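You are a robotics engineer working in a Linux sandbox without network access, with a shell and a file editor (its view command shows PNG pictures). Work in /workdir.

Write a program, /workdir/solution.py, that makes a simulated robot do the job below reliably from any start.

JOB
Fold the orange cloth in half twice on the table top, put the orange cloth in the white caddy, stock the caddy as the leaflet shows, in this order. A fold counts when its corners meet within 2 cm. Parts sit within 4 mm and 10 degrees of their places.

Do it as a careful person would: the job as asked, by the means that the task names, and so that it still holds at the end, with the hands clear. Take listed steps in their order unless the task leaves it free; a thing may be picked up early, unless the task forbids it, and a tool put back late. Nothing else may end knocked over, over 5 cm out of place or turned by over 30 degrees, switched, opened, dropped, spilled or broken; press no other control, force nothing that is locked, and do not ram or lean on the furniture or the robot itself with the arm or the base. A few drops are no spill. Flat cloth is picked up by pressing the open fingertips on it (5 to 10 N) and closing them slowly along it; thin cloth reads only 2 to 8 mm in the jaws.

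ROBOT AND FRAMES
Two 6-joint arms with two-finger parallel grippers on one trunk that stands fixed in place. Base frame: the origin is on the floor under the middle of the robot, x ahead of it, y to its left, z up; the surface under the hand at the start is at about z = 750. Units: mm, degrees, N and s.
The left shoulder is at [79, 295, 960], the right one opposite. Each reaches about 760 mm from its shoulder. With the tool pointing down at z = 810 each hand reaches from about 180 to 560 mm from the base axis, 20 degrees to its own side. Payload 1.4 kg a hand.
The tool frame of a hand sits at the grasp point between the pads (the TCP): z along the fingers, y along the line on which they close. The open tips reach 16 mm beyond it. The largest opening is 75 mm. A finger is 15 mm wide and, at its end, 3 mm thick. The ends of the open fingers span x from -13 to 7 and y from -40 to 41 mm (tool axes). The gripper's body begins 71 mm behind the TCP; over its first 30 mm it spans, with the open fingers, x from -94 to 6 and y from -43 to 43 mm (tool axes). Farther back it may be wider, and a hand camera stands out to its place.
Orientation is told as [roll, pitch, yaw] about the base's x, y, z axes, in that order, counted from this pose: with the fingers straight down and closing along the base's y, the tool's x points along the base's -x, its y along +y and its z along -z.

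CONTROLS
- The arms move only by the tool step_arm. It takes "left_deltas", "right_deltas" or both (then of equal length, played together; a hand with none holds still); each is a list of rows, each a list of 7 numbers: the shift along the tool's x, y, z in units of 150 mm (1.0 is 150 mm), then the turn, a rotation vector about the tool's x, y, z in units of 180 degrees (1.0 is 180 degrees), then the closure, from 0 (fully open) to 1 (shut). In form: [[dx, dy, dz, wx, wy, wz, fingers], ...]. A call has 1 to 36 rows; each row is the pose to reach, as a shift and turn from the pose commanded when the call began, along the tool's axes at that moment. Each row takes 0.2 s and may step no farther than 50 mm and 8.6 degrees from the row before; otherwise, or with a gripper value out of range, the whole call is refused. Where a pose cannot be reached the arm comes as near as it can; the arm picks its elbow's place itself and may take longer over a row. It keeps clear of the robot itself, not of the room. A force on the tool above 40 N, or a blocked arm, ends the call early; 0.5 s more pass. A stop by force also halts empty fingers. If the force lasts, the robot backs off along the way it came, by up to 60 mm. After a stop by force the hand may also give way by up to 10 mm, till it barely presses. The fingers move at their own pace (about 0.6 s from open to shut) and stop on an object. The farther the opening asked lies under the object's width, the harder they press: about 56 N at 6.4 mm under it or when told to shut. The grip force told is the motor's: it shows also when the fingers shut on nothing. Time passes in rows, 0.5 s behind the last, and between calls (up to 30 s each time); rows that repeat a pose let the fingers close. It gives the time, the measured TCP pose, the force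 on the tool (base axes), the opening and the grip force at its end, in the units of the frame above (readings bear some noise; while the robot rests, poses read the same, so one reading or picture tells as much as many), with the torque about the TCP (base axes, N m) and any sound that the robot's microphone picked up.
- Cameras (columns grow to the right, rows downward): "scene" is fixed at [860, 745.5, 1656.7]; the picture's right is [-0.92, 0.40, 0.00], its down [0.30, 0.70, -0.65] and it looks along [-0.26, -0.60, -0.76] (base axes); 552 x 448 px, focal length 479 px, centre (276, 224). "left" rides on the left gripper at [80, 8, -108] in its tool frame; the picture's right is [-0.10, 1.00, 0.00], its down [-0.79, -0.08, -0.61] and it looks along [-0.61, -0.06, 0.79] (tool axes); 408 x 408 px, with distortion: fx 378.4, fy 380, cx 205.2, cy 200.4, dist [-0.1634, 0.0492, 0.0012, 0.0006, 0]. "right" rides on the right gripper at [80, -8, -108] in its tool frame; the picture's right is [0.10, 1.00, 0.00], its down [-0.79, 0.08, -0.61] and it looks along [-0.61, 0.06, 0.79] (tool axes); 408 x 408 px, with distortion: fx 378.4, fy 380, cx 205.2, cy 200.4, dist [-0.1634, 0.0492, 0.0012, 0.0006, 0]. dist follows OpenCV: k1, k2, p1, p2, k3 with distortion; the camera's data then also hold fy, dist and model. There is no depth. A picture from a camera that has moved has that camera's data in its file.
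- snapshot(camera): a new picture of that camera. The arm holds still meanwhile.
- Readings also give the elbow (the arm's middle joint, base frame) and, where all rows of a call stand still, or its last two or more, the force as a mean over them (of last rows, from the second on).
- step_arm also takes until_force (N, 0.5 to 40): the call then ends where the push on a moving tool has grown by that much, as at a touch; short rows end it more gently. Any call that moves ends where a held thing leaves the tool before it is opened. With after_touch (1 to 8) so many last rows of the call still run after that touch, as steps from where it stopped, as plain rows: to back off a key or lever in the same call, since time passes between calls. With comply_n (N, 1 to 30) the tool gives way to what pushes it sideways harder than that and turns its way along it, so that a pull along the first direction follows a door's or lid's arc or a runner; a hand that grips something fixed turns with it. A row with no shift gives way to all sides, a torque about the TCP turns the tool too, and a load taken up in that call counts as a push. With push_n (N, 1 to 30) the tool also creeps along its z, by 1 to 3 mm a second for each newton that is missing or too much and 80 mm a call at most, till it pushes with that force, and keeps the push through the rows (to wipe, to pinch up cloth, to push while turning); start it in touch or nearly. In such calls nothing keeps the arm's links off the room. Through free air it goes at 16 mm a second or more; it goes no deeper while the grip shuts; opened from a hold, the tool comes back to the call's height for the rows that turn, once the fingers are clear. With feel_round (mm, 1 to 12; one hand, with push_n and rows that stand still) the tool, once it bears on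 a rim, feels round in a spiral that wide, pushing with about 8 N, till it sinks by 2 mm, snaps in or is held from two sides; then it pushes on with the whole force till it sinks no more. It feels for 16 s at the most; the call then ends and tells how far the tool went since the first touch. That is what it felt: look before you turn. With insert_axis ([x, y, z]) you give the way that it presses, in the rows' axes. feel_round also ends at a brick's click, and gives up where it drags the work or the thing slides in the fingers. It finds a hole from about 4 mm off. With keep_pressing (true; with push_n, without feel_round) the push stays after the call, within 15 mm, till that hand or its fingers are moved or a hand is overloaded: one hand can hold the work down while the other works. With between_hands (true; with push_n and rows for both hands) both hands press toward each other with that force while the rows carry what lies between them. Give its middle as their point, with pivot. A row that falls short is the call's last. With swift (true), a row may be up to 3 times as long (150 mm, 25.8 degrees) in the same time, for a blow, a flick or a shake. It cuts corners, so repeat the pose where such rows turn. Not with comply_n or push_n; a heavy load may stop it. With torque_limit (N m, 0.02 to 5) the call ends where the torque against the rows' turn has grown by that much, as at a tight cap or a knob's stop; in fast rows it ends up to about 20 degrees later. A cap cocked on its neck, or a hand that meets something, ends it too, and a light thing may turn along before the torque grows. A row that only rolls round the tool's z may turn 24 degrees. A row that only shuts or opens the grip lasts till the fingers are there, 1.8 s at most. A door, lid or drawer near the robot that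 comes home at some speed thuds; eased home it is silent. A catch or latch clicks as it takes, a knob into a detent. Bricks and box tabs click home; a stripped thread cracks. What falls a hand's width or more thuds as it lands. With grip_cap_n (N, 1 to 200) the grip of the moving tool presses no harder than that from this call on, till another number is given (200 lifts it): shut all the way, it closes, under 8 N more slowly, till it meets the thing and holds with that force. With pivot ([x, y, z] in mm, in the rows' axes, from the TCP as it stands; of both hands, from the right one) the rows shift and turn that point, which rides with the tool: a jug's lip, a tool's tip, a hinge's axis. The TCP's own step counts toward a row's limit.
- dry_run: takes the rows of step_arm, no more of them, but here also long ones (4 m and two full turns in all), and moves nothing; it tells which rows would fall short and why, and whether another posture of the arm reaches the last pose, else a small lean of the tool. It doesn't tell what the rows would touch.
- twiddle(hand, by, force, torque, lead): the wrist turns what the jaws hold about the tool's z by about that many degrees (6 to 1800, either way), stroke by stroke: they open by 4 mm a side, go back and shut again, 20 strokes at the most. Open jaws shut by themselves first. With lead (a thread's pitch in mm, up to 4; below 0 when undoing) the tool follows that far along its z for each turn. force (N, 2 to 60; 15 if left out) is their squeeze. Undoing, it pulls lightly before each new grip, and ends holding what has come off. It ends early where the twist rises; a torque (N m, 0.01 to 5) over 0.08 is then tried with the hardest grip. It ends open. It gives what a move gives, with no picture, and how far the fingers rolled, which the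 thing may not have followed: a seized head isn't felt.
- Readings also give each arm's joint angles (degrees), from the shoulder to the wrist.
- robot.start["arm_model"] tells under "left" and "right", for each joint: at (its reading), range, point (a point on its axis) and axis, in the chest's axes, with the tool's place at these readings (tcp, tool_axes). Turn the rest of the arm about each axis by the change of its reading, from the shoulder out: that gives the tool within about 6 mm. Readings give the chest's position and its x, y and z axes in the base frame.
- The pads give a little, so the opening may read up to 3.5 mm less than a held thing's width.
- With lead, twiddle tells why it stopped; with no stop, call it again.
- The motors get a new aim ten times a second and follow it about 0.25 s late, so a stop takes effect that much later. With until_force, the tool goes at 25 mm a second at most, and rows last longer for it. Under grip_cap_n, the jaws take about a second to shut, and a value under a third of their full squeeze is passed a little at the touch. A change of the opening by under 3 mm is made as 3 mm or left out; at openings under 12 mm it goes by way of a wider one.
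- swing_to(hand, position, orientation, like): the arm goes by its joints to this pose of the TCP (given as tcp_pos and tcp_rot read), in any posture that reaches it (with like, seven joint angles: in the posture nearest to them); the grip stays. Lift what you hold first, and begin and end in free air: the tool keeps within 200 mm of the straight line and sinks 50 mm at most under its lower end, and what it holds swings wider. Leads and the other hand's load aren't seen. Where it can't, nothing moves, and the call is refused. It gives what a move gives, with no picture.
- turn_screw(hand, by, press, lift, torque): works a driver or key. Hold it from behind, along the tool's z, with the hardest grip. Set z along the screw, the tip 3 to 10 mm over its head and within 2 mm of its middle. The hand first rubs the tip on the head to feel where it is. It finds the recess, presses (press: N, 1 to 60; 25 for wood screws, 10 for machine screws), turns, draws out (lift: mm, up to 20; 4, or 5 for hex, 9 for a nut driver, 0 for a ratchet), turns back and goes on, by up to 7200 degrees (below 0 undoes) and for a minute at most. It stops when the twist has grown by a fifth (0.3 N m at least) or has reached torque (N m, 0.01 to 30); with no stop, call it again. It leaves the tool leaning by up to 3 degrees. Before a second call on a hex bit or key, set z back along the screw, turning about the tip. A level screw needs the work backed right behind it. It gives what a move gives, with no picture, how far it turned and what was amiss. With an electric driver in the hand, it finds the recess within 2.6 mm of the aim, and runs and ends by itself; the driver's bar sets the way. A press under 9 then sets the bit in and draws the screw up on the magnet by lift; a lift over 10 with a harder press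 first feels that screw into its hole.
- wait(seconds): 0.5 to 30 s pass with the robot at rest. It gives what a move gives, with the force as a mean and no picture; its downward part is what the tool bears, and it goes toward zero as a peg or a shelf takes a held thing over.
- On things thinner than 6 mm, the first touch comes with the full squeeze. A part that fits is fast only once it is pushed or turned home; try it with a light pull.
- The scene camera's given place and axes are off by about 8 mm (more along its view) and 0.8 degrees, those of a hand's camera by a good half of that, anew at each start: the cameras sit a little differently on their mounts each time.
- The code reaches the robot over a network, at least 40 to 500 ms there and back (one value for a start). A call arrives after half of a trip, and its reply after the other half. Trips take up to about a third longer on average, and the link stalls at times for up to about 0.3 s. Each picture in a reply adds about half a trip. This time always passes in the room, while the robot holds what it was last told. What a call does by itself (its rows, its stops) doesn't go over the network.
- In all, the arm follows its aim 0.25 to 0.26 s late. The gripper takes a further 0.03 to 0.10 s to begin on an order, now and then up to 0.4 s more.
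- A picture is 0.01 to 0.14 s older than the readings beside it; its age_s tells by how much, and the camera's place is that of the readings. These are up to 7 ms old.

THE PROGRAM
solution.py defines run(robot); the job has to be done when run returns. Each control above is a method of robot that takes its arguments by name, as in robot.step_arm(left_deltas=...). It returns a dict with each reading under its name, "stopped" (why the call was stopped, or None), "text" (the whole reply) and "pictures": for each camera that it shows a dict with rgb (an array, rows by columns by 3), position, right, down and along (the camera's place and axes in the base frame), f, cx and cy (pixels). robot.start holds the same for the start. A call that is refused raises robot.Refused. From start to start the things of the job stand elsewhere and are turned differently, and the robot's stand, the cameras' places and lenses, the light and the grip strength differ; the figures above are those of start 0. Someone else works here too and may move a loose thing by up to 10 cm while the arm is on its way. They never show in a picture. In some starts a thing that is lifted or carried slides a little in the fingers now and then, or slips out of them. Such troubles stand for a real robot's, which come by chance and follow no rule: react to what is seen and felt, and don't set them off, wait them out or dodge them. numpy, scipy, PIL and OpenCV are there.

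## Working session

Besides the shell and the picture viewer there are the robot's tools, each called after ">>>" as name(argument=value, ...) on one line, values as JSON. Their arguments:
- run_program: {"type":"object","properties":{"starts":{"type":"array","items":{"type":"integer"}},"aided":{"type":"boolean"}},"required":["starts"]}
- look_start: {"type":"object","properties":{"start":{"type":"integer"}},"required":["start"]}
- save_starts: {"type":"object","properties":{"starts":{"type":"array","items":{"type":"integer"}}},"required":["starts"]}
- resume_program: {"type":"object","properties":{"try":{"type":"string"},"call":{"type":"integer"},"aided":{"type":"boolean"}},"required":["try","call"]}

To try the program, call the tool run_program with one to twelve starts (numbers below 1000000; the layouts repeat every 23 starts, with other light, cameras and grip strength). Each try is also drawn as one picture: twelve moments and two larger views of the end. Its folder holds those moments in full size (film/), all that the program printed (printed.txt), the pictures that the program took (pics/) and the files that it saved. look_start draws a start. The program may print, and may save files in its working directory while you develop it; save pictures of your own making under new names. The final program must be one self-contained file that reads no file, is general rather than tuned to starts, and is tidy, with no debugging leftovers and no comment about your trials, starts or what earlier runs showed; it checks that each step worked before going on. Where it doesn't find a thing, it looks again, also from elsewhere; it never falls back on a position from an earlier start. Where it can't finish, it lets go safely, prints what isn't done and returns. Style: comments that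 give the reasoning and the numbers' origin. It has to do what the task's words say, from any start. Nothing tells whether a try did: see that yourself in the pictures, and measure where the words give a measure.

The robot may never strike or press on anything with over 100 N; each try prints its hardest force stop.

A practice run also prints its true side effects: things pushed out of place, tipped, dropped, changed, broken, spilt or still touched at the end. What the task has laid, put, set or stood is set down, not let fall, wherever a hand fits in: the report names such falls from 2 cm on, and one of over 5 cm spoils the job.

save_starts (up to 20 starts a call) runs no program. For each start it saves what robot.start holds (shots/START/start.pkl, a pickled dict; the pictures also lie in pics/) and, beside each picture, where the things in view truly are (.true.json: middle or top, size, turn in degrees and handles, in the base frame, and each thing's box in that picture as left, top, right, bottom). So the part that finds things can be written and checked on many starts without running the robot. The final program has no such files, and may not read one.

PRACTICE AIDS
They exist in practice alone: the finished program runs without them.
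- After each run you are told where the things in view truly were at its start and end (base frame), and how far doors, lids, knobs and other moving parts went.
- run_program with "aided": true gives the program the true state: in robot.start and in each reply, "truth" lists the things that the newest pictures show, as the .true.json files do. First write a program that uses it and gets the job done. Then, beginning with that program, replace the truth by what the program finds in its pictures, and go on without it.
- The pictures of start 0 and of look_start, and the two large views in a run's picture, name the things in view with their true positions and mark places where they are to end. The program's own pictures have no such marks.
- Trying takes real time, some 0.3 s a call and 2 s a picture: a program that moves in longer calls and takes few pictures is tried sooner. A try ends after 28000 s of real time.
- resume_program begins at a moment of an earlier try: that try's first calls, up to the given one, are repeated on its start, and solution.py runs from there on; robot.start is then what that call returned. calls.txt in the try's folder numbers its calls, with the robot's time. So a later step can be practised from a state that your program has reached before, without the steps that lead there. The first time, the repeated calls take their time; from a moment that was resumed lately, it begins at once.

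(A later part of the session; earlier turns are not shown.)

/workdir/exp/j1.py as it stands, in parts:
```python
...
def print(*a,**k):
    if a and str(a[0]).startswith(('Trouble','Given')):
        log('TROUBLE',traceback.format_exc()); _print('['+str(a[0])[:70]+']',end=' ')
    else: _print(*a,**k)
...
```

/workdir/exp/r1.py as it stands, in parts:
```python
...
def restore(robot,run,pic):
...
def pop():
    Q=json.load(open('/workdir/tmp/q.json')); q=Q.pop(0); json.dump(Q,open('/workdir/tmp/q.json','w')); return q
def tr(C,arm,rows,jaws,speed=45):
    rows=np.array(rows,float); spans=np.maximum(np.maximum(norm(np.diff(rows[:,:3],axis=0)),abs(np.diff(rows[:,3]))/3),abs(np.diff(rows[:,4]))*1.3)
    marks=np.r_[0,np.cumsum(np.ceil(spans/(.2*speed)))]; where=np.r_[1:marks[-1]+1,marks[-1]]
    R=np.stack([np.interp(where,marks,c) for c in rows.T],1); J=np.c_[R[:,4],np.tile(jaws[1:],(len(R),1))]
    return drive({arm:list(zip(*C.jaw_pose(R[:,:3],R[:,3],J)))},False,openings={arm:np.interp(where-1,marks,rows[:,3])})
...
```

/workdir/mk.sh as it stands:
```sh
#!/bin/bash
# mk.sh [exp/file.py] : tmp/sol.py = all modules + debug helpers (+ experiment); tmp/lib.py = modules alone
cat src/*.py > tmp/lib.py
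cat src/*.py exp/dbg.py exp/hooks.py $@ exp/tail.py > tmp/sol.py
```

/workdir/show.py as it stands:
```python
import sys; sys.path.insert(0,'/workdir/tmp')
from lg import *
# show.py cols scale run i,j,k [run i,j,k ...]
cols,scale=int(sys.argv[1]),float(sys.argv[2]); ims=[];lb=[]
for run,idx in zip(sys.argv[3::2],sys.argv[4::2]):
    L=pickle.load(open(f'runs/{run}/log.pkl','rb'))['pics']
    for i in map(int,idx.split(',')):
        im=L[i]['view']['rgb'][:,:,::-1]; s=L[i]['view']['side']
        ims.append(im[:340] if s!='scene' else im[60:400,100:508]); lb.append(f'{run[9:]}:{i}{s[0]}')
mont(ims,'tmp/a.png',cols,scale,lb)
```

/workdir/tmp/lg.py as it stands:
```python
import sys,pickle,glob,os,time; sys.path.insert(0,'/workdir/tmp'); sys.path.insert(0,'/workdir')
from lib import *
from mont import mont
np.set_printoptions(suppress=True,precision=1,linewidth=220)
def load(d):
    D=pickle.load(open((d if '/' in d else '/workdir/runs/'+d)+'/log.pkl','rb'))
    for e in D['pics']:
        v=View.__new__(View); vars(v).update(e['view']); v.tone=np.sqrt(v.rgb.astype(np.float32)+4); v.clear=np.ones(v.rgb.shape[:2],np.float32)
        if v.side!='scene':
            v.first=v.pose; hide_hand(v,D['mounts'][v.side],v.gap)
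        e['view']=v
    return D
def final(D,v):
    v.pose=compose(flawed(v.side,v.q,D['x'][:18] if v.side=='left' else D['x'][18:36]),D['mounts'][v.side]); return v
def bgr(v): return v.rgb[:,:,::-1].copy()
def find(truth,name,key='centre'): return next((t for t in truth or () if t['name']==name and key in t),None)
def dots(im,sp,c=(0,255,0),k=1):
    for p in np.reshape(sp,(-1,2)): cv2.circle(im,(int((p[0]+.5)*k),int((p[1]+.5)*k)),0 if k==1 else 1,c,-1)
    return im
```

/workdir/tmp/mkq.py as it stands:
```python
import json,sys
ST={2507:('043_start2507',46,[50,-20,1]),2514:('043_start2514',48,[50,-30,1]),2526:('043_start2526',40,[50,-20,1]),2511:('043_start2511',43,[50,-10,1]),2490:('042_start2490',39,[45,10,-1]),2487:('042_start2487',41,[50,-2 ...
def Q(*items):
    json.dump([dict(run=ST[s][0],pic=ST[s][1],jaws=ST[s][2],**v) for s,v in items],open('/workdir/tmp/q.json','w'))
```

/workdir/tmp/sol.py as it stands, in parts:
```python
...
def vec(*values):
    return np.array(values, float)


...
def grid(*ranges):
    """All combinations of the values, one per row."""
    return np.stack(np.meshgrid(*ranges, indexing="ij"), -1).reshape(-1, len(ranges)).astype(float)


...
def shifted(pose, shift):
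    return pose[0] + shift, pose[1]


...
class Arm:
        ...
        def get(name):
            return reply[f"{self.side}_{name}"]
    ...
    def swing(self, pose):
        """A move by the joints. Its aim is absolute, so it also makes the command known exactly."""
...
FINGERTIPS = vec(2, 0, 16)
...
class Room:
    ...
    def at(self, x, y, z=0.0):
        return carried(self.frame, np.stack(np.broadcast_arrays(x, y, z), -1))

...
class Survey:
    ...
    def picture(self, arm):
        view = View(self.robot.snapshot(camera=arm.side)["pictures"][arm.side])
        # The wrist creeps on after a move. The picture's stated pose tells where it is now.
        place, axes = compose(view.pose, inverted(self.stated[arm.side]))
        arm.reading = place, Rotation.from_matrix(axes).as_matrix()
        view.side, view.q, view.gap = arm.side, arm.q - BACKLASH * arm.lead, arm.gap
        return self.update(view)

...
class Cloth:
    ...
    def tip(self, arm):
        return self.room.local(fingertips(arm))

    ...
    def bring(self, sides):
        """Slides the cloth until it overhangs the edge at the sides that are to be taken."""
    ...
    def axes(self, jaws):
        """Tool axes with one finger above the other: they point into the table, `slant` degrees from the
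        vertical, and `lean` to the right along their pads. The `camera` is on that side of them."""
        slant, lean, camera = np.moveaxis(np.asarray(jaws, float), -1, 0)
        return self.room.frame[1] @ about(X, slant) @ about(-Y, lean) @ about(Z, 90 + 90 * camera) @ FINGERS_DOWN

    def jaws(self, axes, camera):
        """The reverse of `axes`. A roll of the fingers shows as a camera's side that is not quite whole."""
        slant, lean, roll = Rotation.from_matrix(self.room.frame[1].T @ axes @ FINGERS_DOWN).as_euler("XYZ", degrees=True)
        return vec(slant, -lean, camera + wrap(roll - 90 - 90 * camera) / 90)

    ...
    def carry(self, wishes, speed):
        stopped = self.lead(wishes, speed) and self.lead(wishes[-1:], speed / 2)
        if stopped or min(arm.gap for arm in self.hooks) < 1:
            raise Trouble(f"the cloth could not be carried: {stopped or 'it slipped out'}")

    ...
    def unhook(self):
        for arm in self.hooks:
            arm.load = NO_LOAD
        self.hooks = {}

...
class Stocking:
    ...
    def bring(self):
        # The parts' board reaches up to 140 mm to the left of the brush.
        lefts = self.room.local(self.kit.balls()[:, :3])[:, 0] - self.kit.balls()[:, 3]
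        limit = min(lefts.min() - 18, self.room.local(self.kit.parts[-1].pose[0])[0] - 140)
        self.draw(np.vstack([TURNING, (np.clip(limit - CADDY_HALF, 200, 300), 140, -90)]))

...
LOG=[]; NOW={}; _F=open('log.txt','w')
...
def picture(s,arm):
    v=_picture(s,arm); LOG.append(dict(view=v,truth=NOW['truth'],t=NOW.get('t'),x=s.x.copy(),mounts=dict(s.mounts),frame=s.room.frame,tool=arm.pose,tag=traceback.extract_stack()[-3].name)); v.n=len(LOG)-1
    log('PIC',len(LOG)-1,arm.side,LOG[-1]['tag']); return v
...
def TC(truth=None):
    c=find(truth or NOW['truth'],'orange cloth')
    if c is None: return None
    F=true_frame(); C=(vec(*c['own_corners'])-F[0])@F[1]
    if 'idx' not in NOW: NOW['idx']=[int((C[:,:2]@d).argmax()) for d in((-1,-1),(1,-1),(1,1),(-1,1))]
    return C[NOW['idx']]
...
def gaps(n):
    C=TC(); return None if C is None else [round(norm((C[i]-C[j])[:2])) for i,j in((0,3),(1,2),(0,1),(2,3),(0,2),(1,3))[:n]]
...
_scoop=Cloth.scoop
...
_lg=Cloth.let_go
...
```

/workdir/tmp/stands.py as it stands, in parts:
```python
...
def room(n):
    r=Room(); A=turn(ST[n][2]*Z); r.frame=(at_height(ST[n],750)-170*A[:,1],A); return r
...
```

>>> resume_program(try="043_start2507", call=159, aided=true)

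```text
start 2507: the program ran to its end; ended at 393 s after 12 calls; force stops 0; side effects: none; picture: runs/050_start2507/film.png
truly, at the start (base frame, mm): orange cloth middle [488.0, 83.0, 754.0], its own corners [[494.0, 257.0, 754.0], [314.0, 86.0, 753.0], [494.0, -81.0, 753.0], [648.0, 70.0, 753.0]], 97% lying open; table top top [885.0, 37.0, 750.0], turned -45.0 degrees; white caddy top [723.0, 281.0, 754.0], turned -135.0 degrees; sealed blue spray middle [315.0, 48.0, 814.0], turned -55.0 degrees; small refill bottle middle [352.0, -32.0, 800.0], turned -54.0 degrees; small water bottle middle [290.0, -35.0, 800.0], turned -44.0 degrees; orange funnel middle [390.0, -91.0, 787.0], turned -54.0 degrees; neck brush middle [336.0, -130.0, 812.0], turned -54.0 degrees; wiping cloth middle [429.0, -272.0, 760.0], its own corners [[439.0, -219.0, 753.0], [548.0, -248.0, 753.0], [481.0, -316.0, 760.0], [297.0, -264.0, 767.0]], 65% lying open; bottle carton lid middle [569.0, -457.0, 878.0], turned to -0.0 degrees (shut 0.0, open 150.0); kit board middle [329.0, -55.0, 769.0], turned -144.0 degrees; bottle carton middle [576.0, -449.0, 814.0], turned -45.0 degrees; sponge middle [580.0, -99.0, 766.0]; small funnel middle [665.0, -7.0, 784.0], turned -45.0 degrees
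truly, at the end (base frame, mm): orange cloth middle [719.0, 301.0, 771.0], its own corners [[720.0, 376.0, 769.0], [724.0, 378.0, 780.0], [709.0, 378.0, 782.0], [725.0, 380.0, 764.0]], 25% lying open; white caddy top [723.0, 281.0, 754.0], turned -135.0 degrees; sealed blue spray middle [270.0, -208.0, 808.0], turned -55.0 degrees; small refill bottle middle [352.0, -32.0, 800.0], turned -54.0 degrees; small water bottle middle [290.0, -35.0, 800.0], turned -44.0 degrees; orange funnel middle [390.0, -91.0, 787.0], turned -54.0 degrees; neck brush middle [336.0, -130.0, 812.0], turned -54.0 degrees; white caddy middle [743.0, 261.0, 768.0], turned -135.0 degrees; bottle carton lid middle [569.0, -457.0, 878.0], turned to -0.0 degrees (shut 0.0, open 150.0); small funnel middle [665.0, -7.0, 784.0], turned -45.0 degrees; wiping cloth middle [429.0, -272.0, 760.0], its own corners [[439.0, -219.0, 753.0], [548.0, -248.0, 753.0], [481.0, -316.0, 760.0], [297.0, -264.0, 767.0]], 65% lying open; bottle carton middle [576.0, -449.0, 814.0], turned -45.0 degrees; caddy leaflet middle [992.0, 92.0, 883.0], turned -138.0 degrees
truly, parts that move: bottle carton lid turns from 0 (shut) to 150 (open) degrees: -0 at the start, -0 to -0 on the way, -0 at the end; black spray button slides from 0 (shut) to 6 (open) mm: -0 at the start, -0 to -0 on the way, -0 at the end
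low tip [-25. 128.  22.] dy0 [3. 9. 4.] laid [-49. -16.   3.] free [-46. -26.  -8.] z [14. 19. 30. 32.] dy [ -1.   1. -10.] dx [ 6.  2. 13.] 16
```

>>> resume_program(try="043_start2526", call=125, aided=true)

```text
start 2526: the program ran to its end; ended at 268 s after 12 calls; force stops 0; side effects: none; picture: runs/051_start2526/film.png
truly, at the start (base frame, mm): orange cloth middle [499.0, -45.0, 754.0], its own corners [[507.0, 129.0, 754.0], [324.0, -39.0, 753.0], [502.0, -210.0, 753.0], [658.0, -61.0, 753.0]], 98% lying open; table top top [885.0, -105.0, 750.0], turned -45.0 degrees; white caddy top [723.0, 139.0, 754.0], turned -135.0 degrees; sealed blue spray middle [342.0, -245.0, 814.0], turned 96.0 degrees; small refill bottle middle [280.0, -201.0, 800.0], turned -169.0 degrees; small water bottle middle [304.0, -123.0, 800.0], turned 76.0 degrees; orange funnel middle [376.0, -161.0, 787.0], turned -3.0 degrees; neck brush middle [375.0, -286.0, 812.0], turned -42.0 degrees; kit board middle [353.0, -214.0, 769.0], turned -132.0 degrees; wiping cloth middle [429.0, -414.0, 760.0], its own corners [[439.0, -360.0, 753.0], [548.0, -390.0, 753.0], [480.0, -458.0, 760.0], [297.0, -405.0, 767.0]], 65% lying open; sponge middle [580.0, -240.0, 766.0]; small funnel middle [665.0, -148.0, 784.0], turned -45.0 degrees; black spray button middle [740.0, -243.0, 863.0], slid to -0.0 (shut 0.0, open 6.0); label middle [635.0, -404.0, 751.0], turned -45.0 degrees; sprayer middle [740.0, -243.0, 806.0], turned -5.0 degrees; label middle [659.0, -380.0, 751.0], turned -45.0 degrees
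truly, at the end (base frame, mm): orange cloth middle [722.0, 143.0, 769.0], its own corners [[724.0, 220.0, 763.0], [731.0, 225.0, 768.0], [720.0, 224.0, 772.0], [722.0, 227.0, 757.0]], 26% lying open; table top top [885.0, -105.0, 750.0], turned -45.0 degrees; white caddy top [723.0, 139.0, 754.0], turned -135.0 degrees; sealed blue spray middle [342.0, -245.0, 814.0], turned 96.0 degrees; small water bottle middle [258.0, -291.0, 794.0], turned 146.0 degrees; neck brush middle [375.0, -286.0, 812.0], turned -42.0 degrees; white caddy middle [743.0, 120.0, 768.0], turned -135.0 degrees; wiping cloth middle [429.0, -414.0, 760.0], its own corners [[439.0, -360.0, 753.0], [548.0, -390.0, 753.0], [480.0, -458.0, 760.0], [297.0, -405.0, 767.0]], 65% lying open; kit board middle [353.0, -214.0, 769.0], turned -132.0 degrees; bottle carton lid middle [569.0, -598.0, 878.0], turned to -0.0 degrees (shut 0.0, open 150.0); bottle carton middle [576.0, -590.0, 814.0], turned -45.0 degrees; caddy leaflet middle [1015.0, -66.0, 883.0], turned -136.0 degrees
truly, parts that move: black spray button slides from 0 (shut) to 6 (open) mm: -0 at the start, -0 to -0 on the way, -0 at the end; bottle carton lid turns from 0 (shut) to 150 (open) degrees: -0 at the start, -0 to -0 on the way, -0 at the end
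low tip [-18. 131.  22.] dy0 [ 6. 11. 12.] laid [-41. -16.   1.] free [-43. -24. -15.] z [ 7. 13. 18. 22.] dy [6. 8. 1.] dx [ 4. -5.  4.] 11
```

>>> resume_program(try="042_start2490", call=121, aided=true)

```text
start 2490: the program ran to its end; ended at 280 s after 12 calls; force stops 0; side effects: none; picture: runs/052_start2490/film.png
truly, at the start (base frame, mm): orange cloth middle [478.0, -71.0, 754.0], its own corners [[350.0, 47.0, 754.0], [361.0, -201.0, 753.0], [605.0, -175.0, 753.0], [592.0, 41.0, 753.0]], 98% lying open; white caddy top [513.0, 210.0, 754.0], turned -90.0 degrees; sealed blue spray middle [421.0, -174.0, 770.0], turned -22.0 degrees; small refill bottle middle [478.0, -268.0, 800.0], turned 135.0 degrees; small water bottle middle [395.0, -330.0, 800.0], turned -136.0 degrees; orange funnel middle [543.0, -312.0, 787.0], turned -12.0 degrees; neck brush middle [529.0, -376.0, 812.0], turned -12.0 degrees; kit board middle [474.0, -325.0, 769.0], turned -102.0 degrees; white caddy middle [541.0, 210.0, 768.0], turned -90.0 degrees
truly, at the end (base frame, mm): orange cloth middle [508.0, 216.0, 769.0], its own corners [[450.0, 270.0, 762.0], [457.0, 265.0, 768.0], [461.0, 270.0, 773.0], [432.0, 266.0, 757.0]], 26% lying open; white caddy top [513.0, 210.0, 754.0], turned -90.0 degrees; sealed blue spray middle [433.0, -421.0, 808.0], turned -157.0 degrees; small refill bottle middle [478.0, -268.0, 800.0], turned 135.0 degrees; small water bottle middle [395.0, -330.0, 800.0], turned -136.0 degrees; orange funnel middle [543.0, -312.0, 787.0], turned -12.0 degrees; neck brush middle [529.0, -376.0, 812.0], turned -12.0 degrees; white caddy middle [541.0, 210.0, 768.0], turned -90.0 degrees; caddy leaflet middle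 [790.0, 240.0, 883.0], turned -89.0 degrees; small funnel middle [675.0, -35.0, 784.0], turned 0.0 degrees; kit board middle [474.0, -325.0, 769.0], turned -102.0 degrees
truly, parts that move: black spray button slides from 0 (shut) to 6 (open) mm: -0 at the start, -0 to -0 on the way, -0 at the end
low tip [ -8. 136.  15.] dy0 [ 8. 11. 14.] laid [-42. -21.  14.] free [-48. -47.  -8.] z [ 7. 12. 18. 23.] dy [18. 25. 29.] dx [-4.  1. -4.] 29
```

```bash
cd /workdir; for r in 049_start2514 050_start2507 052_start2490; do grep -v "PIC" runs/$r/log.txt | tail -9 | cut -c1-170; done; sed -n 1,54p src/25_shape.py; python show.py 4 1 052_start2490 0,1,2,3 050_start2507 0,1,2,3
```

```text
 288.9 c5   contrive {'l': (([-14., 210., 104.]), ([17., -1., -2.]), 0.0)}
 292.8 c6   go l 16 [-12.5 131.2  29.7] e [ 2.8 -5.4  5.4] [-0.9 -1.3 -1.3] F [0.9 0.2 0.8] gap 8.4  
 292.8 c7 STATE row 1 T -59,127,41 -57,126,54 -56,117,59 -62,114,26
 292.8 c7   contrive {'l': (([-14., 125.,   5.]), ([-5.,  0.,  0.]), 0.0)}
 294.4 c8   go l 5 [-18.2 133.8  25.2] e [ 8.3 -3.2 19.6] [-0.6 -2.8 -1.2] F [-6.3 -1.8  2.4] gap 8.4  
 294.4 c9 STATE low 2 T -62,129,38 -62,128,50 -60,121,56 -62,111,20
 294.4 c9   contrive {'l': (([-17., 140.,  44.]), ([ 5., -0., -0.]), 0.0)}
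 297.8 c10   go l 13 [-15.6 100.9  81.1] e [-3.   1.1 -9.4] [ 0.1  1.4 -0.1] F [ 3.9  0.4 -0.8] gap 56.6  
 297.8 c11 STATE free 3 T -64,115,13 -64,107,18 -56,96,20 -66,108,7
 376.9 c3   contrive {'l': (([-18., 212., 138.]), ([ 5., -0., -0.]), 0.0)}
 381.0 c4   go l 15 [-17.5 211.7 140.2] e [-0.7 -0.   2.1] [-0.  -0.5  0.2] F [-4.6 -0.5  0.1] gap 8.7  
 381.0 c5 STATE hung 0 T -51,188,123 -57,194,132 -52,189,138 -58,186,114
 385.6 c6   go l 16 [-17.7 125.1  27.3] e [ 0.5 -0.7  3.1] [-0.7 -0.7 -0.2] F [-0.7 -1.5  1.4] gap 8.7  
 385.6 c7 STATE row 1 T -60,111,35 -64,117,44 -60,111,48 -65,106,26
 388.1 c8   go l 5 [-24.9 128.3  22.5] e [ 7.5  2.1 17. ] [-0.2 -2.7 -0.3] F [-4.7 -0.7  2.3] gap 8.7  
 388.1 c9 STATE low 2 T -68,115,33 -71,121,42 -67,116,47 -74,112,25
 392.1 c10   go l 13 [-21.   95.   76.7] e [ -5.    0.1 -11.1] [-0.1  1.6 -0.2] F [ 2.3  0.  -1.7] gap 56.6  
 392.1 c11 STATE free 3 T -65,101,19 -69,102,30 -59,92,32 -71,101,14
 264.9 c3   go l 10 [182.4   5.7 130.4] e [-4.1  1.6 -4.4] [ 0.7  1.  -0.3] F [-0.9  0.3 -1.7] gap 7.6  
 268.8 c4   go l 15 [-17.6 212.9 134.4] e [-3.3  2.4 -3.4] [ 0.5  0.7 -0. ] F [-2.5  0.1  0.6] gap 7.6  
 268.8 c5 STATE hung 0 T -64,204,143 -62,207,148 -68,218,143 -63,196,140
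 273.2 c6   go l 16 [-15.6 127.5  22.6] e [-0.9  0.4 -1.4] [ 0.5  0.1 -0.3] F [-1.5  0.   1.7] gap 7.6  
 273.2 c7 STATE row 1 T -60,114,34 -58,119,40 -62,124,41 -59,106,31
 275.2 c8   go l 4 [ -8.9 136.9  15. ] e [ 8.  -6.   9.6] [-1.1 -2.2 -0.5] F [-4.6 -1.1  5.1] gap 7.6  
 275.2 c9 STATE low 2 T -51,123,29 -50,126,33 -54,129,38 -50,115,29
 279.1 c10   go l 13 [ -8.2 102.8  79.4] e [-3.7  0.3 -1.3] [0.  0.7 0.5] F [ 0.9 -0.2 -0.6] gap 55.8  
 279.1 c11 STATE free 3 T -60,107,12 -55,114,18 -60,118,23 -56,89,7


# ------------------------------------------------------------------ keeping clear

# The hand as balls (x, y, z, radius) in tool axes, after pictures of it. For a finger, y counts
# outward from its pad.
FINGER_BALLS = np.array([(x, out, z, r) for z, out, r, xs in (
    (13, 1.5, 3, (-2, 4)), (0, 2, 4, (-13, -4, 4)), (-15, 3, 5, (-22, -9, 4)), (-32, 5, 7, (-32, -14, 4)),
    (-50, 9, 10, (-55, -35, -15, 3)), (-61, 12, 12, (-92, -72, -50, -25, 0))) for x in xs], float)
BODY_BALLS = np.array([*[(x, y, -78, 16) for x in (-80, -44, -8) for y in (-30, 0, 30)],
                       *[(-44, 0, z, 31) for z in (-105, -135, -165, -185)], (-82, 0, -100, 25),
                       *[(x, 0, -108, 8) for x in (0, 20, 40, 60)], (80, 0, -108, 24)], float)
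# Behind the wrist, as far as dry_run keeps the other arm off: its motor, its link, the forearm and the elbow.
# Rows give the way back along upper arm, forearm and link, the way across the link, and the radius.
ARM_BALLS = np.array([(0, 0, 0, 70, 34), (0, 0, 0.6 * WRIST_LINK, 0, 48),
                      *[(0, s, WRIST_LINK, 0, 40 if s < 250 else 75) for s in range(0, 260, 50)]])
TIP_BALLS = 10    # so many of the first balls are the fingers' ends
FINGERTIPS = vec(2, 0, 16)
SIGHT = unit(vec(-0.42, 0, 0.91))    # tool axes: the middle of what the camera sees past the open fingers
# Where a hand waits: drawn back to its own side, out of the other's way and of the scene camera's view.
PARKED = {"left": (vec(230, 470, 1000), tool(20, 20)), "right": (vec(230, -470, 1000), tool(-20, 20))}


def body(arm, pose, gap):
    """The hand, its load and the forearm as balls in the base frame."""
    finger = FINGER_BALLS + vec(0, gap / 2, 0, 0)
    hand = np.vstack([np.stack([finger, finger * vec(1, -1, 1, 1)], 1).reshape(-1, 4), BODY_BALLS, arm.load])
    q = inverse(arm.side, pose)
    ways = np.concatenate([links(q), links(q + vec(0, 0, 0, 90, 0, 0))[..., 2:, :]], -2)
    forearm = (pose[0] + pose[1] @ WRIST_IN_TOOL)[..., None, :] - ARM_BALLS[:, :4] @ ways
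    centres = np.concatenate([pose[0][..., None, :] + hand[:, :3] @ pose[1].swapaxes(-1, -2), forearm], -2)
    radii = np.broadcast_to(np.r_[hand[:, 3], ARM_BALLS[:, 4]], centres.shape[:-1])
    return np.concatenate([centres, radii[..., None]], -1)


def clearance(balls, others):
    """For each ball, the air between it and the nearest of the others."""
    a, b = balls[..., :3], others[..., :3]
    squares = (a * a).sum(-1)[..., None] + (b * b).sum(-1)[..., None, :] - 2 * a @ b.swapaxes(-1, -2)
    return (np.sqrt(np.maximum(squares, 0)) - others[..., None, :, 3]).min(-1) - balls[..., 3]


def box(pose, xs, ys, zs):
    """A box over these ranges in a pose's frame, as its middle's pose and its half sizes."""
    low, high = np.array([xs, ys, zs], float).T
    return (carried(pose, (low + high) / 2), pose[1]), (high - low) / 2


def off_box(balls, pose, half):
    beyond = abs((balls[..., :3] - pose[0]) @ pose[1]) - half
    return norm(np.maximum(beyond, 0)) + np.minimum(beyond.max(-1), 0) - balls[..., 3]


def placed(point, axes, anchor=FINGERTIPS):
```

View /workdir/tmp/a.png

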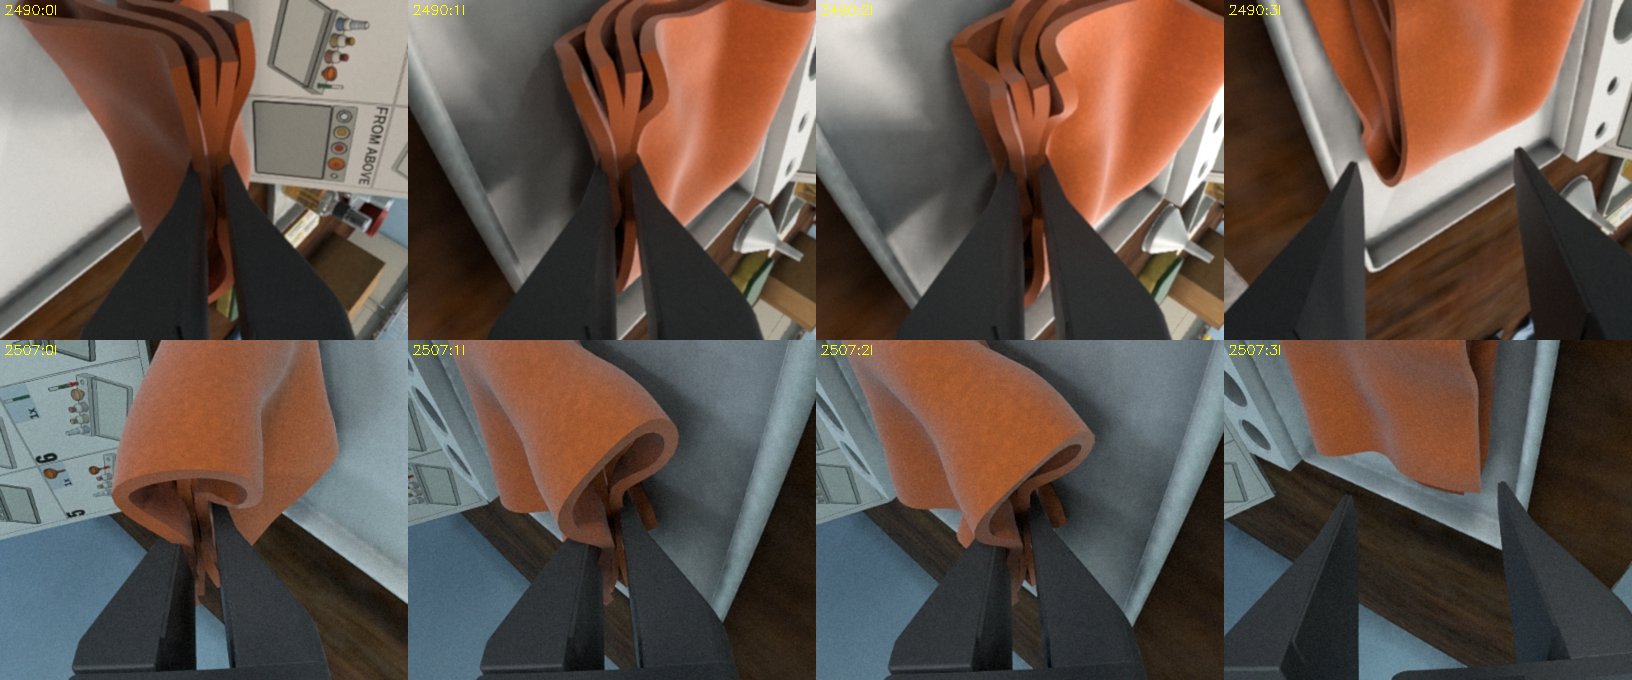

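```bash
cd /workdir; cat > exp/r3.py <<'EOF'
exec(open('/workdir/exp/r1.py').read().split('def pop(')[0])
exec('def pop('+open('/workdir/exp/r1.py').read().split('def pop(')[1].split('def run(')[0])
def run(robot):
    q=pop(); S,C=restore(robot,q['run'],q['pic']); C.layers=4; arm=S.arms['left']; R=S.arms['right']; jaws=vec(*q['jaws']); arm.load=vec((*FINGERTIPS,3))
    S.room.things['kit']=np.c_[S.room.at(*grid((470,520,570,620),(60,130,200)).T,60),np.full(12,75)]
    arm.swing(shifted(arm.pose,3*Z)); C.hooks[arm]=vec(-45,-16); R.swing(shifted(R.pose,3*Z)); C.open_side=-1; C.inset=45
    o=[3,0,1,2]
    def offs(): T=TC(); return (T[o,:2]-T[3,:2])[1:].T.ravel()
    def ax(sl): return C.axes(np.r_[sl,jaws[1:]])
    before=np.array(q['before'],float); out=[]
    for name in q['order']:
        v=q['V'][name]; place=vec(192,v.get('y',40),0); x=C.tip(arm)[0]
        C.carry([{arm:(p,C.axes(jaws))} for p in ((x,2,45),(x,10,135))],70)
        C.carry([{arm:(place+v['way'][0][:3],ax(v['way'][0][3]))}],110)
        C.carry([{arm:(place+r[:3],ax(r[3]))} for r in v['way'][1:]],v.get('speed',55))
        S.picture(arm); t=C.tip(arm); laid=offs(); T0=TC()
        if 'go' in v:
            C.unhook(); rows=np.array(v['go'],float); rows[0,3]=arm.gap; tr(C,arm,rows+np.r_[t,0,0],jaws,v.get('gospeed',45))
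        else: _lg(C,{arm:jaws[2]},v.get('steep',35))
        S.picture(arm); T=TC(); d=offs()-before
        r=dict(v=name,tip=t,d=d,dl=laid-before,z=T[o,2],moved=T[3,1]-T0[3,1],before=before,pic=len(LOG)-1); out.append(r); pickle.dump(out,open('res.pkl','wb'))
        _print(name,'z',round(t[2]),'dy',d[3:].round(),'zb',round(T[3,2]),end='| ')
        if max(gaps(6))>38: break
        C.corners=vec(T[3,:2],T[3,:2]+(123,0))
        for k in range(4):
            C.bring((-1,)); before=offs()
            if _scoop(C,{arm:(-1,jaws)},False): break
        else: break
_print=print
EOF
./mk.sh exp/r3.py; cp tmp/sol.py solution.py; cd tmp; cat >> mkq.py <<'EOF'
BEF={2507:[8,7,12,-2,1,-2],2514:[6,5,9,4,0,-8],2526:[5,-1,1,4,5,6],2511:[5,-11,-4,6,3,-2],2490:[2,6,1,4,7,20],2487:[-2,-5,-14,5,-4,12]}
def Q3(V,*items): Q(*[(s,dict(V=V,order=list(o),before=BEF[s])) for s,o in items])
EOF
python - <<'EOF'
from mkq import *
V=dict(A=dict(way=[[0,45,134,45],[0,45,92,45],[0,28,50,45],[0,0,12,45]]),
 B=dict(way=[[0,88,134,45],[0,85,100,45],[0,45,84,45],[0,15,54,45],[0,0,16,45]]),
 C=dict(way=[[0,88,134,50],[0,85,100,55],[0,45,84,60],[0,15,50,62],[0,0,14,62]]))
Q3(V,(2514,'ABCABCABC'),(2507,'BCABCABCA'),(2526,'CABCABCAB'),(2490,'CBACBACBA'))
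EOF
```

```text
(no output)
```

>>> resume_program(try="043_start2514", call=145, aided=true)

```text
start 2514: the program ran to its end; ended at 335 s after 31 calls; force stops 0; side effects: none; picture: runs/053_start2514/film.png
truly, at the start (base frame, mm): orange cloth middle [549.0, 127.0, 754.0], its own corners [[557.0, 301.0, 754.0], [375.0, 132.0, 753.0], [553.0, -38.0, 753.0], [708.0, 111.0, 753.0]], 98% lying open; table top top [920.0, 72.0, 750.0], turned -45.0 degrees; white caddy top [759.0, 316.0, 754.0], turned -135.0 degrees; sealed blue spray middle [251.0, -78.0, 766.0], turned 121.0 degrees; small refill bottle middle [365.0, -24.0, 800.0], turned 66.0 degrees; small water bottle middle [318.0, 21.0, 800.0], turned 43.0 degrees; orange funnel middle [461.0, -35.0, 787.0], turned 46.0 degrees; neck brush middle [389.0, -107.0, 812.0], turned -59.0 degrees; bottle carton lid middle [604.0, -421.0, 878.0], turned to -0.0 degrees (shut 0.0, open 150.0); wiping cloth middle [465.0, -237.0, 760.0], its own corners [[475.0, -184.0, 753.0], [583.0, -213.0, 753.0], [516.0, -281.0, 760.0], [332.0, -229.0, 767.0]], 65% lying open; kit board middle [388.0, -32.0, 769.0], turned -149.0 degrees; bottle carton middle [612.0, -414.0, 814.0], turned -45.0 degrees
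truly, at the end (base frame, mm): orange cloth middle [552.0, 240.0, 763.0], its own corners [[589.0, 305.0, 759.0], [578.0, 318.0, 759.0], [552.0, 324.0, 758.0], [576.0, 320.0, 753.0]], 29% lying open; table top top [920.0, 72.0, 750.0], turned -45.0 degrees; white caddy top [759.0, 316.0, 754.0], turned -135.0 degrees; sealed blue spray middle [251.0, -78.0, 766.0], turned 121.0 degrees; small refill bottle middle [365.0, -24.0, 800.0], turned 66.0 degrees; small water bottle middle [318.0, 21.0, 800.0], turned 43.0 degrees; orange funnel middle [461.0, -35.0, 787.0], turned 46.0 degrees; neck brush middle [389.0, -107.0, 812.0], turned -59.0 degrees; white caddy middle [779.0, 296.0, 768.0], turned -135.0 degrees; small funnel middle [700.0, 28.0, 784.0], turned -45.0 degrees; kit board middle [388.0, -32.0, 769.0], turned -149.0 degrees; sponge middle [615.0, -64.0, 766.0]; bottle carton lid middle [604.0, -421.0, 878.0], turned to -0.0 degrees (shut 0.0, open 150.0); wiping cloth middle [465.0, -237.0, 760.0], its own corners [[475.0, -184.0, 753.0], [583.0, -213.0, 753.0], [516.0, -281.0, 760.0], [332.0, -229.0, 767.0]], 65% lying open; bottle carton middle [612.0, -414.0, 814.0], turned -45.0 degrees
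truly, parts that move: bottle carton lid turns from 0 (shut) to 150 (open) degrees: -0 at the start, -0 to -0 on the way, -0 at the end; black spray button slides from 0 (shut) to 6 (open) mm: -0 at the start, -0 to -0 on the way, -0 at the end
A z 22 dy [ -8. -12. -16.] zb 3| B z 19 dy [28. 21. 13.] zb 3|
```

>>> resume_program(try="043_start2507", call=159, aided=true)

```text
start 2507: the program ran to its end; ended at 606 s after 116 calls; force stops 0; side effects: none; picture: runs/054_start2507/film.png
truly, at the start (base frame, mm): orange cloth middle [488.0, 83.0, 754.0], its own corners [[494.0, 257.0, 754.0], [314.0, 86.0, 753.0], [494.0, -81.0, 753.0], [648.0, 70.0, 753.0]], 97% lying open; table top top [885.0, 37.0, 750.0], turned -45.0 degrees; white caddy top [723.0, 281.0, 754.0], turned -135.0 degrees; sealed blue spray middle [315.0, 48.0, 814.0], turned -55.0 degrees; small refill bottle middle [352.0, -32.0, 800.0], turned -54.0 degrees; small water bottle middle [290.0, -35.0, 800.0], turned -44.0 degrees; orange funnel middle [390.0, -91.0, 787.0], turned -54.0 degrees; neck brush middle [336.0, -130.0, 812.0], turned -54.0 degrees; wiping cloth middle [429.0, -272.0, 760.0], its own corners [[439.0, -219.0, 753.0], [548.0, -248.0, 753.0], [481.0, -316.0, 760.0], [297.0, -264.0, 767.0]], 65% lying open; bottle carton lid middle [569.0, -457.0, 878.0], turned to -0.0 degrees (shut 0.0, open 150.0); kit board middle [329.0, -55.0, 769.0], turned -144.0 degrees; bottle carton middle [576.0, -449.0, 814.0], turned -45.0 degrees; sponge middle [580.0, -99.0, 766.0]; small funnel middle [665.0, -7.0, 784.0], turned -45.0 degrees
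truly, at the end (base frame, mm): orange cloth middle [505.0, 198.0, 763.0], its own corners [[553.0, 256.0, 759.0], [551.0, 267.0, 764.0], [519.0, 281.0, 761.0], [545.0, 269.0, 753.0]], 29% lying open; white caddy top [723.0, 281.0, 754.0], turned -135.0 degrees; sealed blue spray middle [270.0, -208.0, 808.0], turned -55.0 degrees; small refill bottle middle [352.0, -32.0, 800.0], turned -54.0 degrees; small water bottle middle [290.0, -35.0, 800.0], turned -44.0 degrees; orange funnel middle [390.0, -91.0, 787.0], turned -54.0 degrees; neck brush middle [336.0, -130.0, 812.0], turned -54.0 degrees; white caddy middle [743.0, 261.0, 768.0], turned -135.0 degrees; small funnel middle [665.0, -7.0, 784.0], turned -45.0 degrees; bottle carton lid middle [569.0, -457.0, 878.0], turned to -0.0 degrees (shut 0.0, open 150.0); wiping cloth middle [429.0, -272.0, 760.0], its own corners [[439.0, -219.0, 753.0], [548.0, -248.0, 753.0], [481.0, -316.0, 760.0], [297.0, -264.0, 767.0]], 65% lying open; kit board middle [329.0, -55.0, 769.0], turned -144.0 degrees; sponge middle [580.0, -99.0, 766.0]; bottle carton middle [576.0, -449.0, 814.0], turned -45.0 degrees
truly, parts that move: bottle carton lid turns from 0 (shut) to 150 (open) degrees: -0 at the start, -0 to -0 on the way, -0 at the end; black spray button slides from 0 (shut) to 6 (open) mm: -0 at the start, -0 to -0 on the way, -0 at the end
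B z 17 dy [ 4.  1. -5.] zb 3| C z 13 dy [  1.  -3. -11.] zb 3| A z 21 dy [ -7.  -9. -13.] zb 10| B z 18 dy [18. 13.  8.] zb 3|
```

>>> resume_program(try="043_start2526", call=125, aided=true)

```text
start 2526: the program ran to its end; ended at 440 s after 106 calls; force stops 0; side effects: none; picture: runs/055_start2526/film.png
truly, at the start (base frame, mm): orange cloth middle [499.0, -45.0, 754.0], its own corners [[507.0, 129.0, 754.0], [324.0, -39.0, 753.0], [502.0, -210.0, 753.0], [658.0, -61.0, 753.0]], 98% lying open; table top top [885.0, -105.0, 750.0], turned -45.0 degrees; white caddy top [723.0, 139.0, 754.0], turned -135.0 degrees; sealed blue spray middle [342.0, -245.0, 814.0], turned 96.0 degrees; small refill bottle middle [280.0, -201.0, 800.0], turned -169.0 degrees; small water bottle middle [304.0, -123.0, 800.0], turned 76.0 degrees; orange funnel middle [376.0, -161.0, 787.0], turned -3.0 degrees; neck brush middle [375.0, -286.0, 812.0], turned -42.0 degrees; kit board middle [353.0, -214.0, 769.0], turned -132.0 degrees; wiping cloth middle [429.0, -414.0, 760.0], its own corners [[439.0, -360.0, 753.0], [548.0, -390.0, 753.0], [480.0, -458.0, 760.0], [297.0, -405.0, 767.0]], 65% lying open; sponge middle [580.0, -240.0, 766.0]; small funnel middle [665.0, -148.0, 784.0], turned -45.0 degrees; black spray button middle [740.0, -243.0, 863.0], slid to -0.0 (shut 0.0, open 6.0); label middle [635.0, -404.0, 751.0], turned -45.0 degrees; sprayer middle [740.0, -243.0, 806.0], turned -5.0 degrees; label middle [659.0, -380.0, 751.0], turned -45.0 degrees
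truly, at the end (base frame, mm): orange cloth middle [521.0, 63.0, 763.0], its own corners [[552.0, 129.0, 759.0], [553.0, 140.0, 763.0], [517.0, 149.0, 760.0], [546.0, 140.0, 753.0]], 29% lying open; table top top [885.0, -105.0, 750.0], turned -45.0 degrees; white caddy top [723.0, 139.0, 754.0], turned -135.0 degrees; sealed blue spray middle [342.0, -245.0, 814.0], turned 96.0 degrees; small refill bottle middle [280.0, -201.0, 800.0], turned -169.0 degrees; small water bottle middle [258.0, -291.0, 794.0], turned 146.0 degrees; orange funnel middle [376.0, -161.0, 787.0], turned -3.0 degrees; neck brush middle [375.0, -286.0, 812.0], turned -42.0 degrees; white caddy middle [743.0, 120.0, 768.0], turned -135.0 degrees; wiping cloth middle [429.0, -414.0, 760.0], its own corners [[439.0, -360.0, 753.0], [548.0, -390.0, 753.0], [480.0, -458.0, 760.0], [297.0, -405.0, 767.0]], 65% lying open; small funnel middle [665.0, -148.0, 784.0], turned -45.0 degrees; kit board middle [353.0, -214.0, 769.0], turned -132.0 degrees; bottle carton lid middle [569.0, -598.0, 878.0], turned to -0.0 degrees (shut 0.0, open 150.0); sponge middle [580.0, -240.0, 766.0]; bottle carton middle [576.0, -590.0, 814.0], turned -45.0 degrees
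truly, parts that move: black spray button slides from 0 (shut) to 6 (open) mm: -0 at the start, -0 to -0 on the way, -0 at the end; bottle carton lid turns from 0 (shut) to 150 (open) degrees: -0 at the start, -0 to -0 on the way, -0 at the end
C z 14 dy [  4.   1. -10.] zb 3| A z 22 dy [-1.  1. -4.] zb 7| B z 20 dy [8. 6. 1.] zb 3| C z 15 dy [ 3.  1. -5.] zb 3|
```

>>> resume_program(try="042_start2490", call=121, aided=true)

```text
start 2490: the program ran to its end; ended at 617 s after 160 calls; force stops 0; side effects: none; picture: runs/056_start2490/film.png
truly, at the start (base frame, mm): orange cloth middle [478.0, -71.0, 754.0], its own corners [[350.0, 47.0, 754.0], [361.0, -201.0, 753.0], [605.0, -175.0, 753.0], [592.0, 41.0, 753.0]], 98% lying open; white caddy top [513.0, 210.0, 754.0], turned -90.0 degrees; sealed blue spray middle [421.0, -174.0, 770.0], turned -22.0 degrees; small refill bottle middle [478.0, -268.0, 800.0], turned 135.0 degrees; small water bottle middle [395.0, -330.0, 800.0], turned -136.0 degrees; orange funnel middle [543.0, -312.0, 787.0], turned -12.0 degrees; neck brush middle [529.0, -376.0, 812.0], turned -12.0 degrees; kit board middle [474.0, -325.0, 769.0], turned -102.0 degrees; white caddy middle [541.0, 210.0, 768.0], turned -90.0 degrees
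truly, at the end (base frame, mm): orange cloth middle [426.0, 8.0, 763.0], its own corners [[377.0, 67.0, 759.0], [375.0, 65.0, 765.0], [347.0, 34.0, 755.0], [360.0, 64.0, 753.0]], 29% lying open; white caddy top [513.0, 210.0, 754.0], turned -90.0 degrees; sealed blue spray middle [433.0, -421.0, 808.0], turned -157.0 degrees; small refill bottle middle [478.0, -268.0, 800.0], turned 135.0 degrees; small water bottle middle [395.0, -330.0, 800.0], turned -136.0 degrees; orange funnel middle [543.0, -312.0, 787.0], turned -12.0 degrees; neck brush middle [529.0, -376.0, 812.0], turned -12.0 degrees; white caddy middle [541.0, 210.0, 768.0], turned -90.0 degrees; small funnel middle [675.0, -35.0, 784.0], turned 0.0 degrees; kit board middle [474.0, -325.0, 769.0], turned -102.0 degrees; sponge middle [680.0, -160.0, 766.0]
truly, parts that move: black spray button slides from 0 (shut) to 6 (open) mm: -0 at the start, -0 to -0 on the way, -0 at the end
C z 16 dy [ 6.  5. -3.] zb 3| B z 17 dy [ 4.  2. -7.] zb 3| A z 20 dy [ -2.  -3. -10.] zb 5| C z 17 dy [4. 7. 7.] zb 3|
```

```bash
cd /workdir; cat > tmp/r3a.py <<'EOF'
import pickle,glob,sys,numpy as np
np.set_printoptions(suppress=True,precision=0,linewidth=200)
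R=[]
for f in sorted(glob.glob('runs/*/res.pkl')):
    if int(f[5:8])>=int(sys.argv[1]): R+=[dict(r,f=f[5:18]) for r in pickle.load(open(f,'rb'))]
for v in sorted({r['v'] for r in R}):
    S=[r for r in R if r['v']==v]
    for r in S: print(v,r['f'],'z',round(r['tip'][2]),'before',r['before'].round(),'laid',r['dl'].round(),'free',r['d'].round(),'moved',round(r['moved']),'zb',round(r['z'][0]))
    D=np.array([r['d'] for r in S]); print('  mean',D.mean(0).round(),'std',D.std(0).round())
EOF
python tmp/r3a.py 53; cd tmp; python - <<'EOF'
from mkq import *
V=dict(
 D=dict(way=[[0,88,134,50],[0,85,100,55],[0,45,84,60],[0,15,55,62],[0,0,25,62]]),
 E=dict(way=[[0,88,134,50],[0,85,100,52],[0,45,84,54],[0,15,50,54],[0,0,16,54]]),
 F=dict(way=[[0,88,134,50],[0,85,100,55],[0,45,84,65],[0,15,58,72],[0,0,30,72]]))
Q3(V,(2514,'DEFDEF'),(2507,'EFDEFD'),(2526,'FDEFDE'),(2490,'FEDFED'))
EOF
```

```text
A 053_start2514 z 22 before [ 6.  5.  9.  4.  0. -8.] laid [-2.  1. -2.  2.  1.  4.] free [ -1.  -1.   1.  -8. -12. -16.] moved 14 zb 3
A 054_start2507 z 21 before [  4.  -1.  17.   3.  -1. -23.] laid [-1. -1. -3. -4. -4.  0.] free [ -3.  -5.  -8.  -7.  -9. -13.] moved 6 zb 10
A 055_start2526 z 22 before [ 4. -5.  6.  7.  5. -5.] laid [-2. -2. -4.  1. -1. -3.] free [ 2. -1. -1. -1.  1. -4.] moved 12 zb 7
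A 056_start2490 z 20 before [-3.  2. 13. 14. 11. -6.] laid [-3. -2.  0.  2. -1. -4.] free [  3.   0.   8.  -2.  -3. -10.] moved 9 zb 5
  mean [  0.  -2.  -0.  -4.  -6. -11.] std [2. 2. 6. 3. 5. 4.]
B 053_start2514 z 19 before [  5.   3.  12.  -8. -18. -33.] laid [-7. -4. -3. 28. 23. 20.] free [-4. -3.  2. 28. 21. 13.] moved 6 zb 3
B 054_start2507 z 17 before [ 8.  7. 12. -2.  1. -2.] laid [-1. -6. -6.  5.  6.  6.] free [-2. -3.  1.  4.  1. -5.] moved 0 zb 3
B 054_start2507 z 18 before [  1.  -5.   7.  -3.  -8. -35.] laid [-2. -2. -3. 21. 18. 21.] free [ 2.  2.  3. 18. 13.  8.] moved 12 zb 3
B 055_start2526 z 20 before [  6.  -5.   7.   1.  -2. -21.] laid [-11.  -9. -10.  13.  18.  17.] free [-2. -0.  6.  8.  6.  1.] moved 7 zb 3
B 056_start2490 z 17 before [-1.  5.  3. 10. 11. 12.] laid [-2. -3. -3.  3.  1. -1.] free [ 0.  2.  6.  4.  2. -7.] moved -7 zb 3
  mean [-1. -0.  4. 12.  9.  2.] std [2. 2. 2. 9. 8. 8.]
C 054_start2507 z 13 before [ 6.  3. 15.  1.  1. -9.] laid [-3. -4. -6.  1. -2. -4.] free [ -1.  -3.  -1.   1.  -3. -11.] moved 9 zb 3
C 055_start2526 z 14 before [ 5. -1.  1.  4.  5.  6.] laid [-2. -5. -5.  3.  3. -0.] free [ -1.  -5.   4.   4.   1. -10.] moved 4 zb 3
C 055_start2526 z 15 before [  5.  -4.  15.   9.   4. -22.] laid [-4. -3. -3.  4.  1. -3.] free [-1. -1. -1.  3.  1. -5.] moved 4 zb 3
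C 056_start2490 z 16 before [ 2.  6.  1.  4.  7. 20.] laid [-5. -8. -7.  6.  7. -2.] free [-1.  0.  0.  6.  5. -3.] moved -7 zb 3
C 056_start2490 z 17 before [ -2.   1.  25.  13.   8. -20.] laid [-5. -3. -7.  0.  8.  3.] free [-1. -2.  5.  4.  7.  7.] moved -5 zb 3
  mean [-1. -2.  2.  4.  2. -4.] std [0. 2. 2. 2. 3. 6.]
```

>>> resume_program(try="043_start2514", call=145, aided=true)

```text
start 2514: the program ran to its end; ended at 336 s after 31 calls; force stops 0; side effects: none; picture: runs/057_start2514/film.png
truly, at the start (base frame, mm): orange cloth middle [549.0, 127.0, 754.0], its own corners [[557.0, 301.0, 754.0], [375.0, 132.0, 753.0], [553.0, -38.0, 753.0], [708.0, 111.0, 753.0]], 98% lying open; table top top [920.0, 72.0, 750.0], turned -45.0 degrees; white caddy top [759.0, 316.0, 754.0], turned -135.0 degrees; sealed blue spray middle [251.0, -78.0, 766.0], turned 121.0 degrees; small refill bottle middle [365.0, -24.0, 800.0], turned 66.0 degrees; small water bottle middle [318.0, 21.0, 800.0], turned 43.0 degrees; orange funnel middle [461.0, -35.0, 787.0], turned 46.0 degrees; neck brush middle [389.0, -107.0, 812.0], turned -59.0 degrees; bottle carton lid middle [604.0, -421.0, 878.0], turned to -0.0 degrees (shut 0.0, open 150.0); wiping cloth middle [465.0, -237.0, 760.0], its own corners [[475.0, -184.0, 753.0], [583.0, -213.0, 753.0], [516.0, -281.0, 760.0], [332.0, -229.0, 767.0]], 65% lying open; kit board middle [388.0, -32.0, 769.0], turned -149.0 degrees; bottle carton middle [612.0, -414.0, 814.0], turned -45.0 degrees
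truly, at the end (base frame, mm): orange cloth middle [558.0, 242.0, 763.0], its own corners [[581.0, 312.0, 759.0], [570.0, 324.0, 759.0], [542.0, 326.0, 758.0], [569.0, 323.0, 753.0]], 28% lying open; table top top [920.0, 72.0, 750.0], turned -45.0 degrees; white caddy top [759.0, 316.0, 754.0], turned -135.0 degrees; sealed blue spray middle [251.0, -78.0, 766.0], turned 121.0 degrees; small refill bottle middle [365.0, -24.0, 800.0], turned 66.0 degrees; small water bottle middle [318.0, 21.0, 800.0], turned 43.0 degrees; orange funnel middle [461.0, -35.0, 787.0], turned 46.0 degrees; neck brush middle [389.0, -107.0, 812.0], turned -59.0 degrees; white caddy middle [779.0, 296.0, 768.0], turned -135.0 degrees; small funnel middle [700.0, 28.0, 784.0], turned -45.0 degrees; kit board middle [388.0, -32.0, 769.0], turned -149.0 degrees; sponge middle [615.0, -64.0, 766.0]; bottle carton lid middle [604.0, -421.0, 878.0], turned to -0.0 degrees (shut 0.0, open 150.0); wiping cloth middle [465.0, -237.0, 760.0], its own corners [[475.0, -184.0, 753.0], [583.0, -213.0, 753.0], [516.0, -281.0, 760.0], [332.0, -229.0, 767.0]], 65% lying open; bottle carton middle [612.0, -414.0, 814.0], turned -45.0 degrees
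truly, parts that move: bottle carton lid turns from 0 (shut) to 150 (open) degrees: -0 at the start, -0 to -0 on the way, -0 at the end; black spray button slides from 0 (shut) to 6 (open) mm: -0 at the start, -0 to -0 on the way, -0 at the end
D z 20 dy [  1.  -7. -14.] zb 3| E z 17 dy [11.  8.  2.] zb 3|
```

>>> resume_program(try="043_start2507", call=159, aided=true)

```text
start 2507: the program ran to its end; ended at 509 s after 65 calls; force stops 0; side effects: none; picture: runs/058_start2507/film.png
truly, at the start (base frame, mm): orange cloth middle [488.0, 83.0, 754.0], its own corners [[494.0, 257.0, 754.0], [314.0, 86.0, 753.0], [494.0, -81.0, 753.0], [648.0, 70.0, 753.0]], 97% lying open; table top top [885.0, 37.0, 750.0], turned -45.0 degrees; white caddy top [723.0, 281.0, 754.0], turned -135.0 degrees; sealed blue spray middle [315.0, 48.0, 814.0], turned -55.0 degrees; small refill bottle middle [352.0, -32.0, 800.0], turned -54.0 degrees; small water bottle middle [290.0, -35.0, 800.0], turned -44.0 degrees; orange funnel middle [390.0, -91.0, 787.0], turned -54.0 degrees; neck brush middle [336.0, -130.0, 812.0], turned -54.0 degrees; wiping cloth middle [429.0, -272.0, 760.0], its own corners [[439.0, -219.0, 753.0], [548.0, -248.0, 753.0], [481.0, -316.0, 760.0], [297.0, -264.0, 767.0]], 65% lying open; bottle carton lid middle [569.0, -457.0, 878.0], turned to -0.0 degrees (shut 0.0, open 150.0); kit board middle [329.0, -55.0, 769.0], turned -144.0 degrees; bottle carton middle [576.0, -449.0, 814.0], turned -45.0 degrees; sponge middle [580.0, -99.0, 766.0]; small funnel middle [665.0, -7.0, 784.0], turned -45.0 degrees
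truly, at the end (base frame, mm): orange cloth middle [509.0, 198.0, 762.0], its own corners [[539.0, 268.0, 759.0], [536.0, 278.0, 764.0], [497.0, 284.0, 761.0], [540.0, 273.0, 753.0]], 30% lying open; white caddy top [723.0, 281.0, 754.0], turned -135.0 degrees; sealed blue spray middle [270.0, -208.0, 808.0], turned -55.0 degrees; small refill bottle middle [352.0, -32.0, 800.0], turned -54.0 degrees; small water bottle middle [290.0, -35.0, 800.0], turned -44.0 degrees; orange funnel middle [390.0, -91.0, 787.0], turned -54.0 degrees; neck brush middle [336.0, -130.0, 812.0], turned -54.0 degrees; white caddy middle [743.0, 261.0, 768.0], turned -135.0 degrees; small funnel middle [665.0, -7.0, 784.0], turned -45.0 degrees; bottle carton lid middle [569.0, -457.0, 878.0], turned to -0.0 degrees (shut 0.0, open 150.0); wiping cloth middle [429.0, -272.0, 760.0], its own corners [[439.0, -219.0, 753.0], [548.0, -248.0, 753.0], [481.0, -316.0, 760.0], [297.0, -264.0, 767.0]], 65% lying open; kit board middle [329.0, -55.0, 769.0], turned -144.0 degrees; sponge middle [580.0, -99.0, 766.0]; bottle carton middle [576.0, -449.0, 814.0], turned -45.0 degrees
truly, parts that move: bottle carton lid turns from 0 (shut) to 150 (open) degrees: -0 at the start, -0 to -0 on the way, -0 at the end; black spray button slides from 0 (shut) to 6 (open) mm: -0 at the start, -0 to -0 on the way, -0 at the end
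E z 15 dy [  3.  -2. -11.] zb 3| F z 22 dy [  1.  -4. -13.] zb 3| D z 20 dy [ 2.  1. -6.] zb 3|
```

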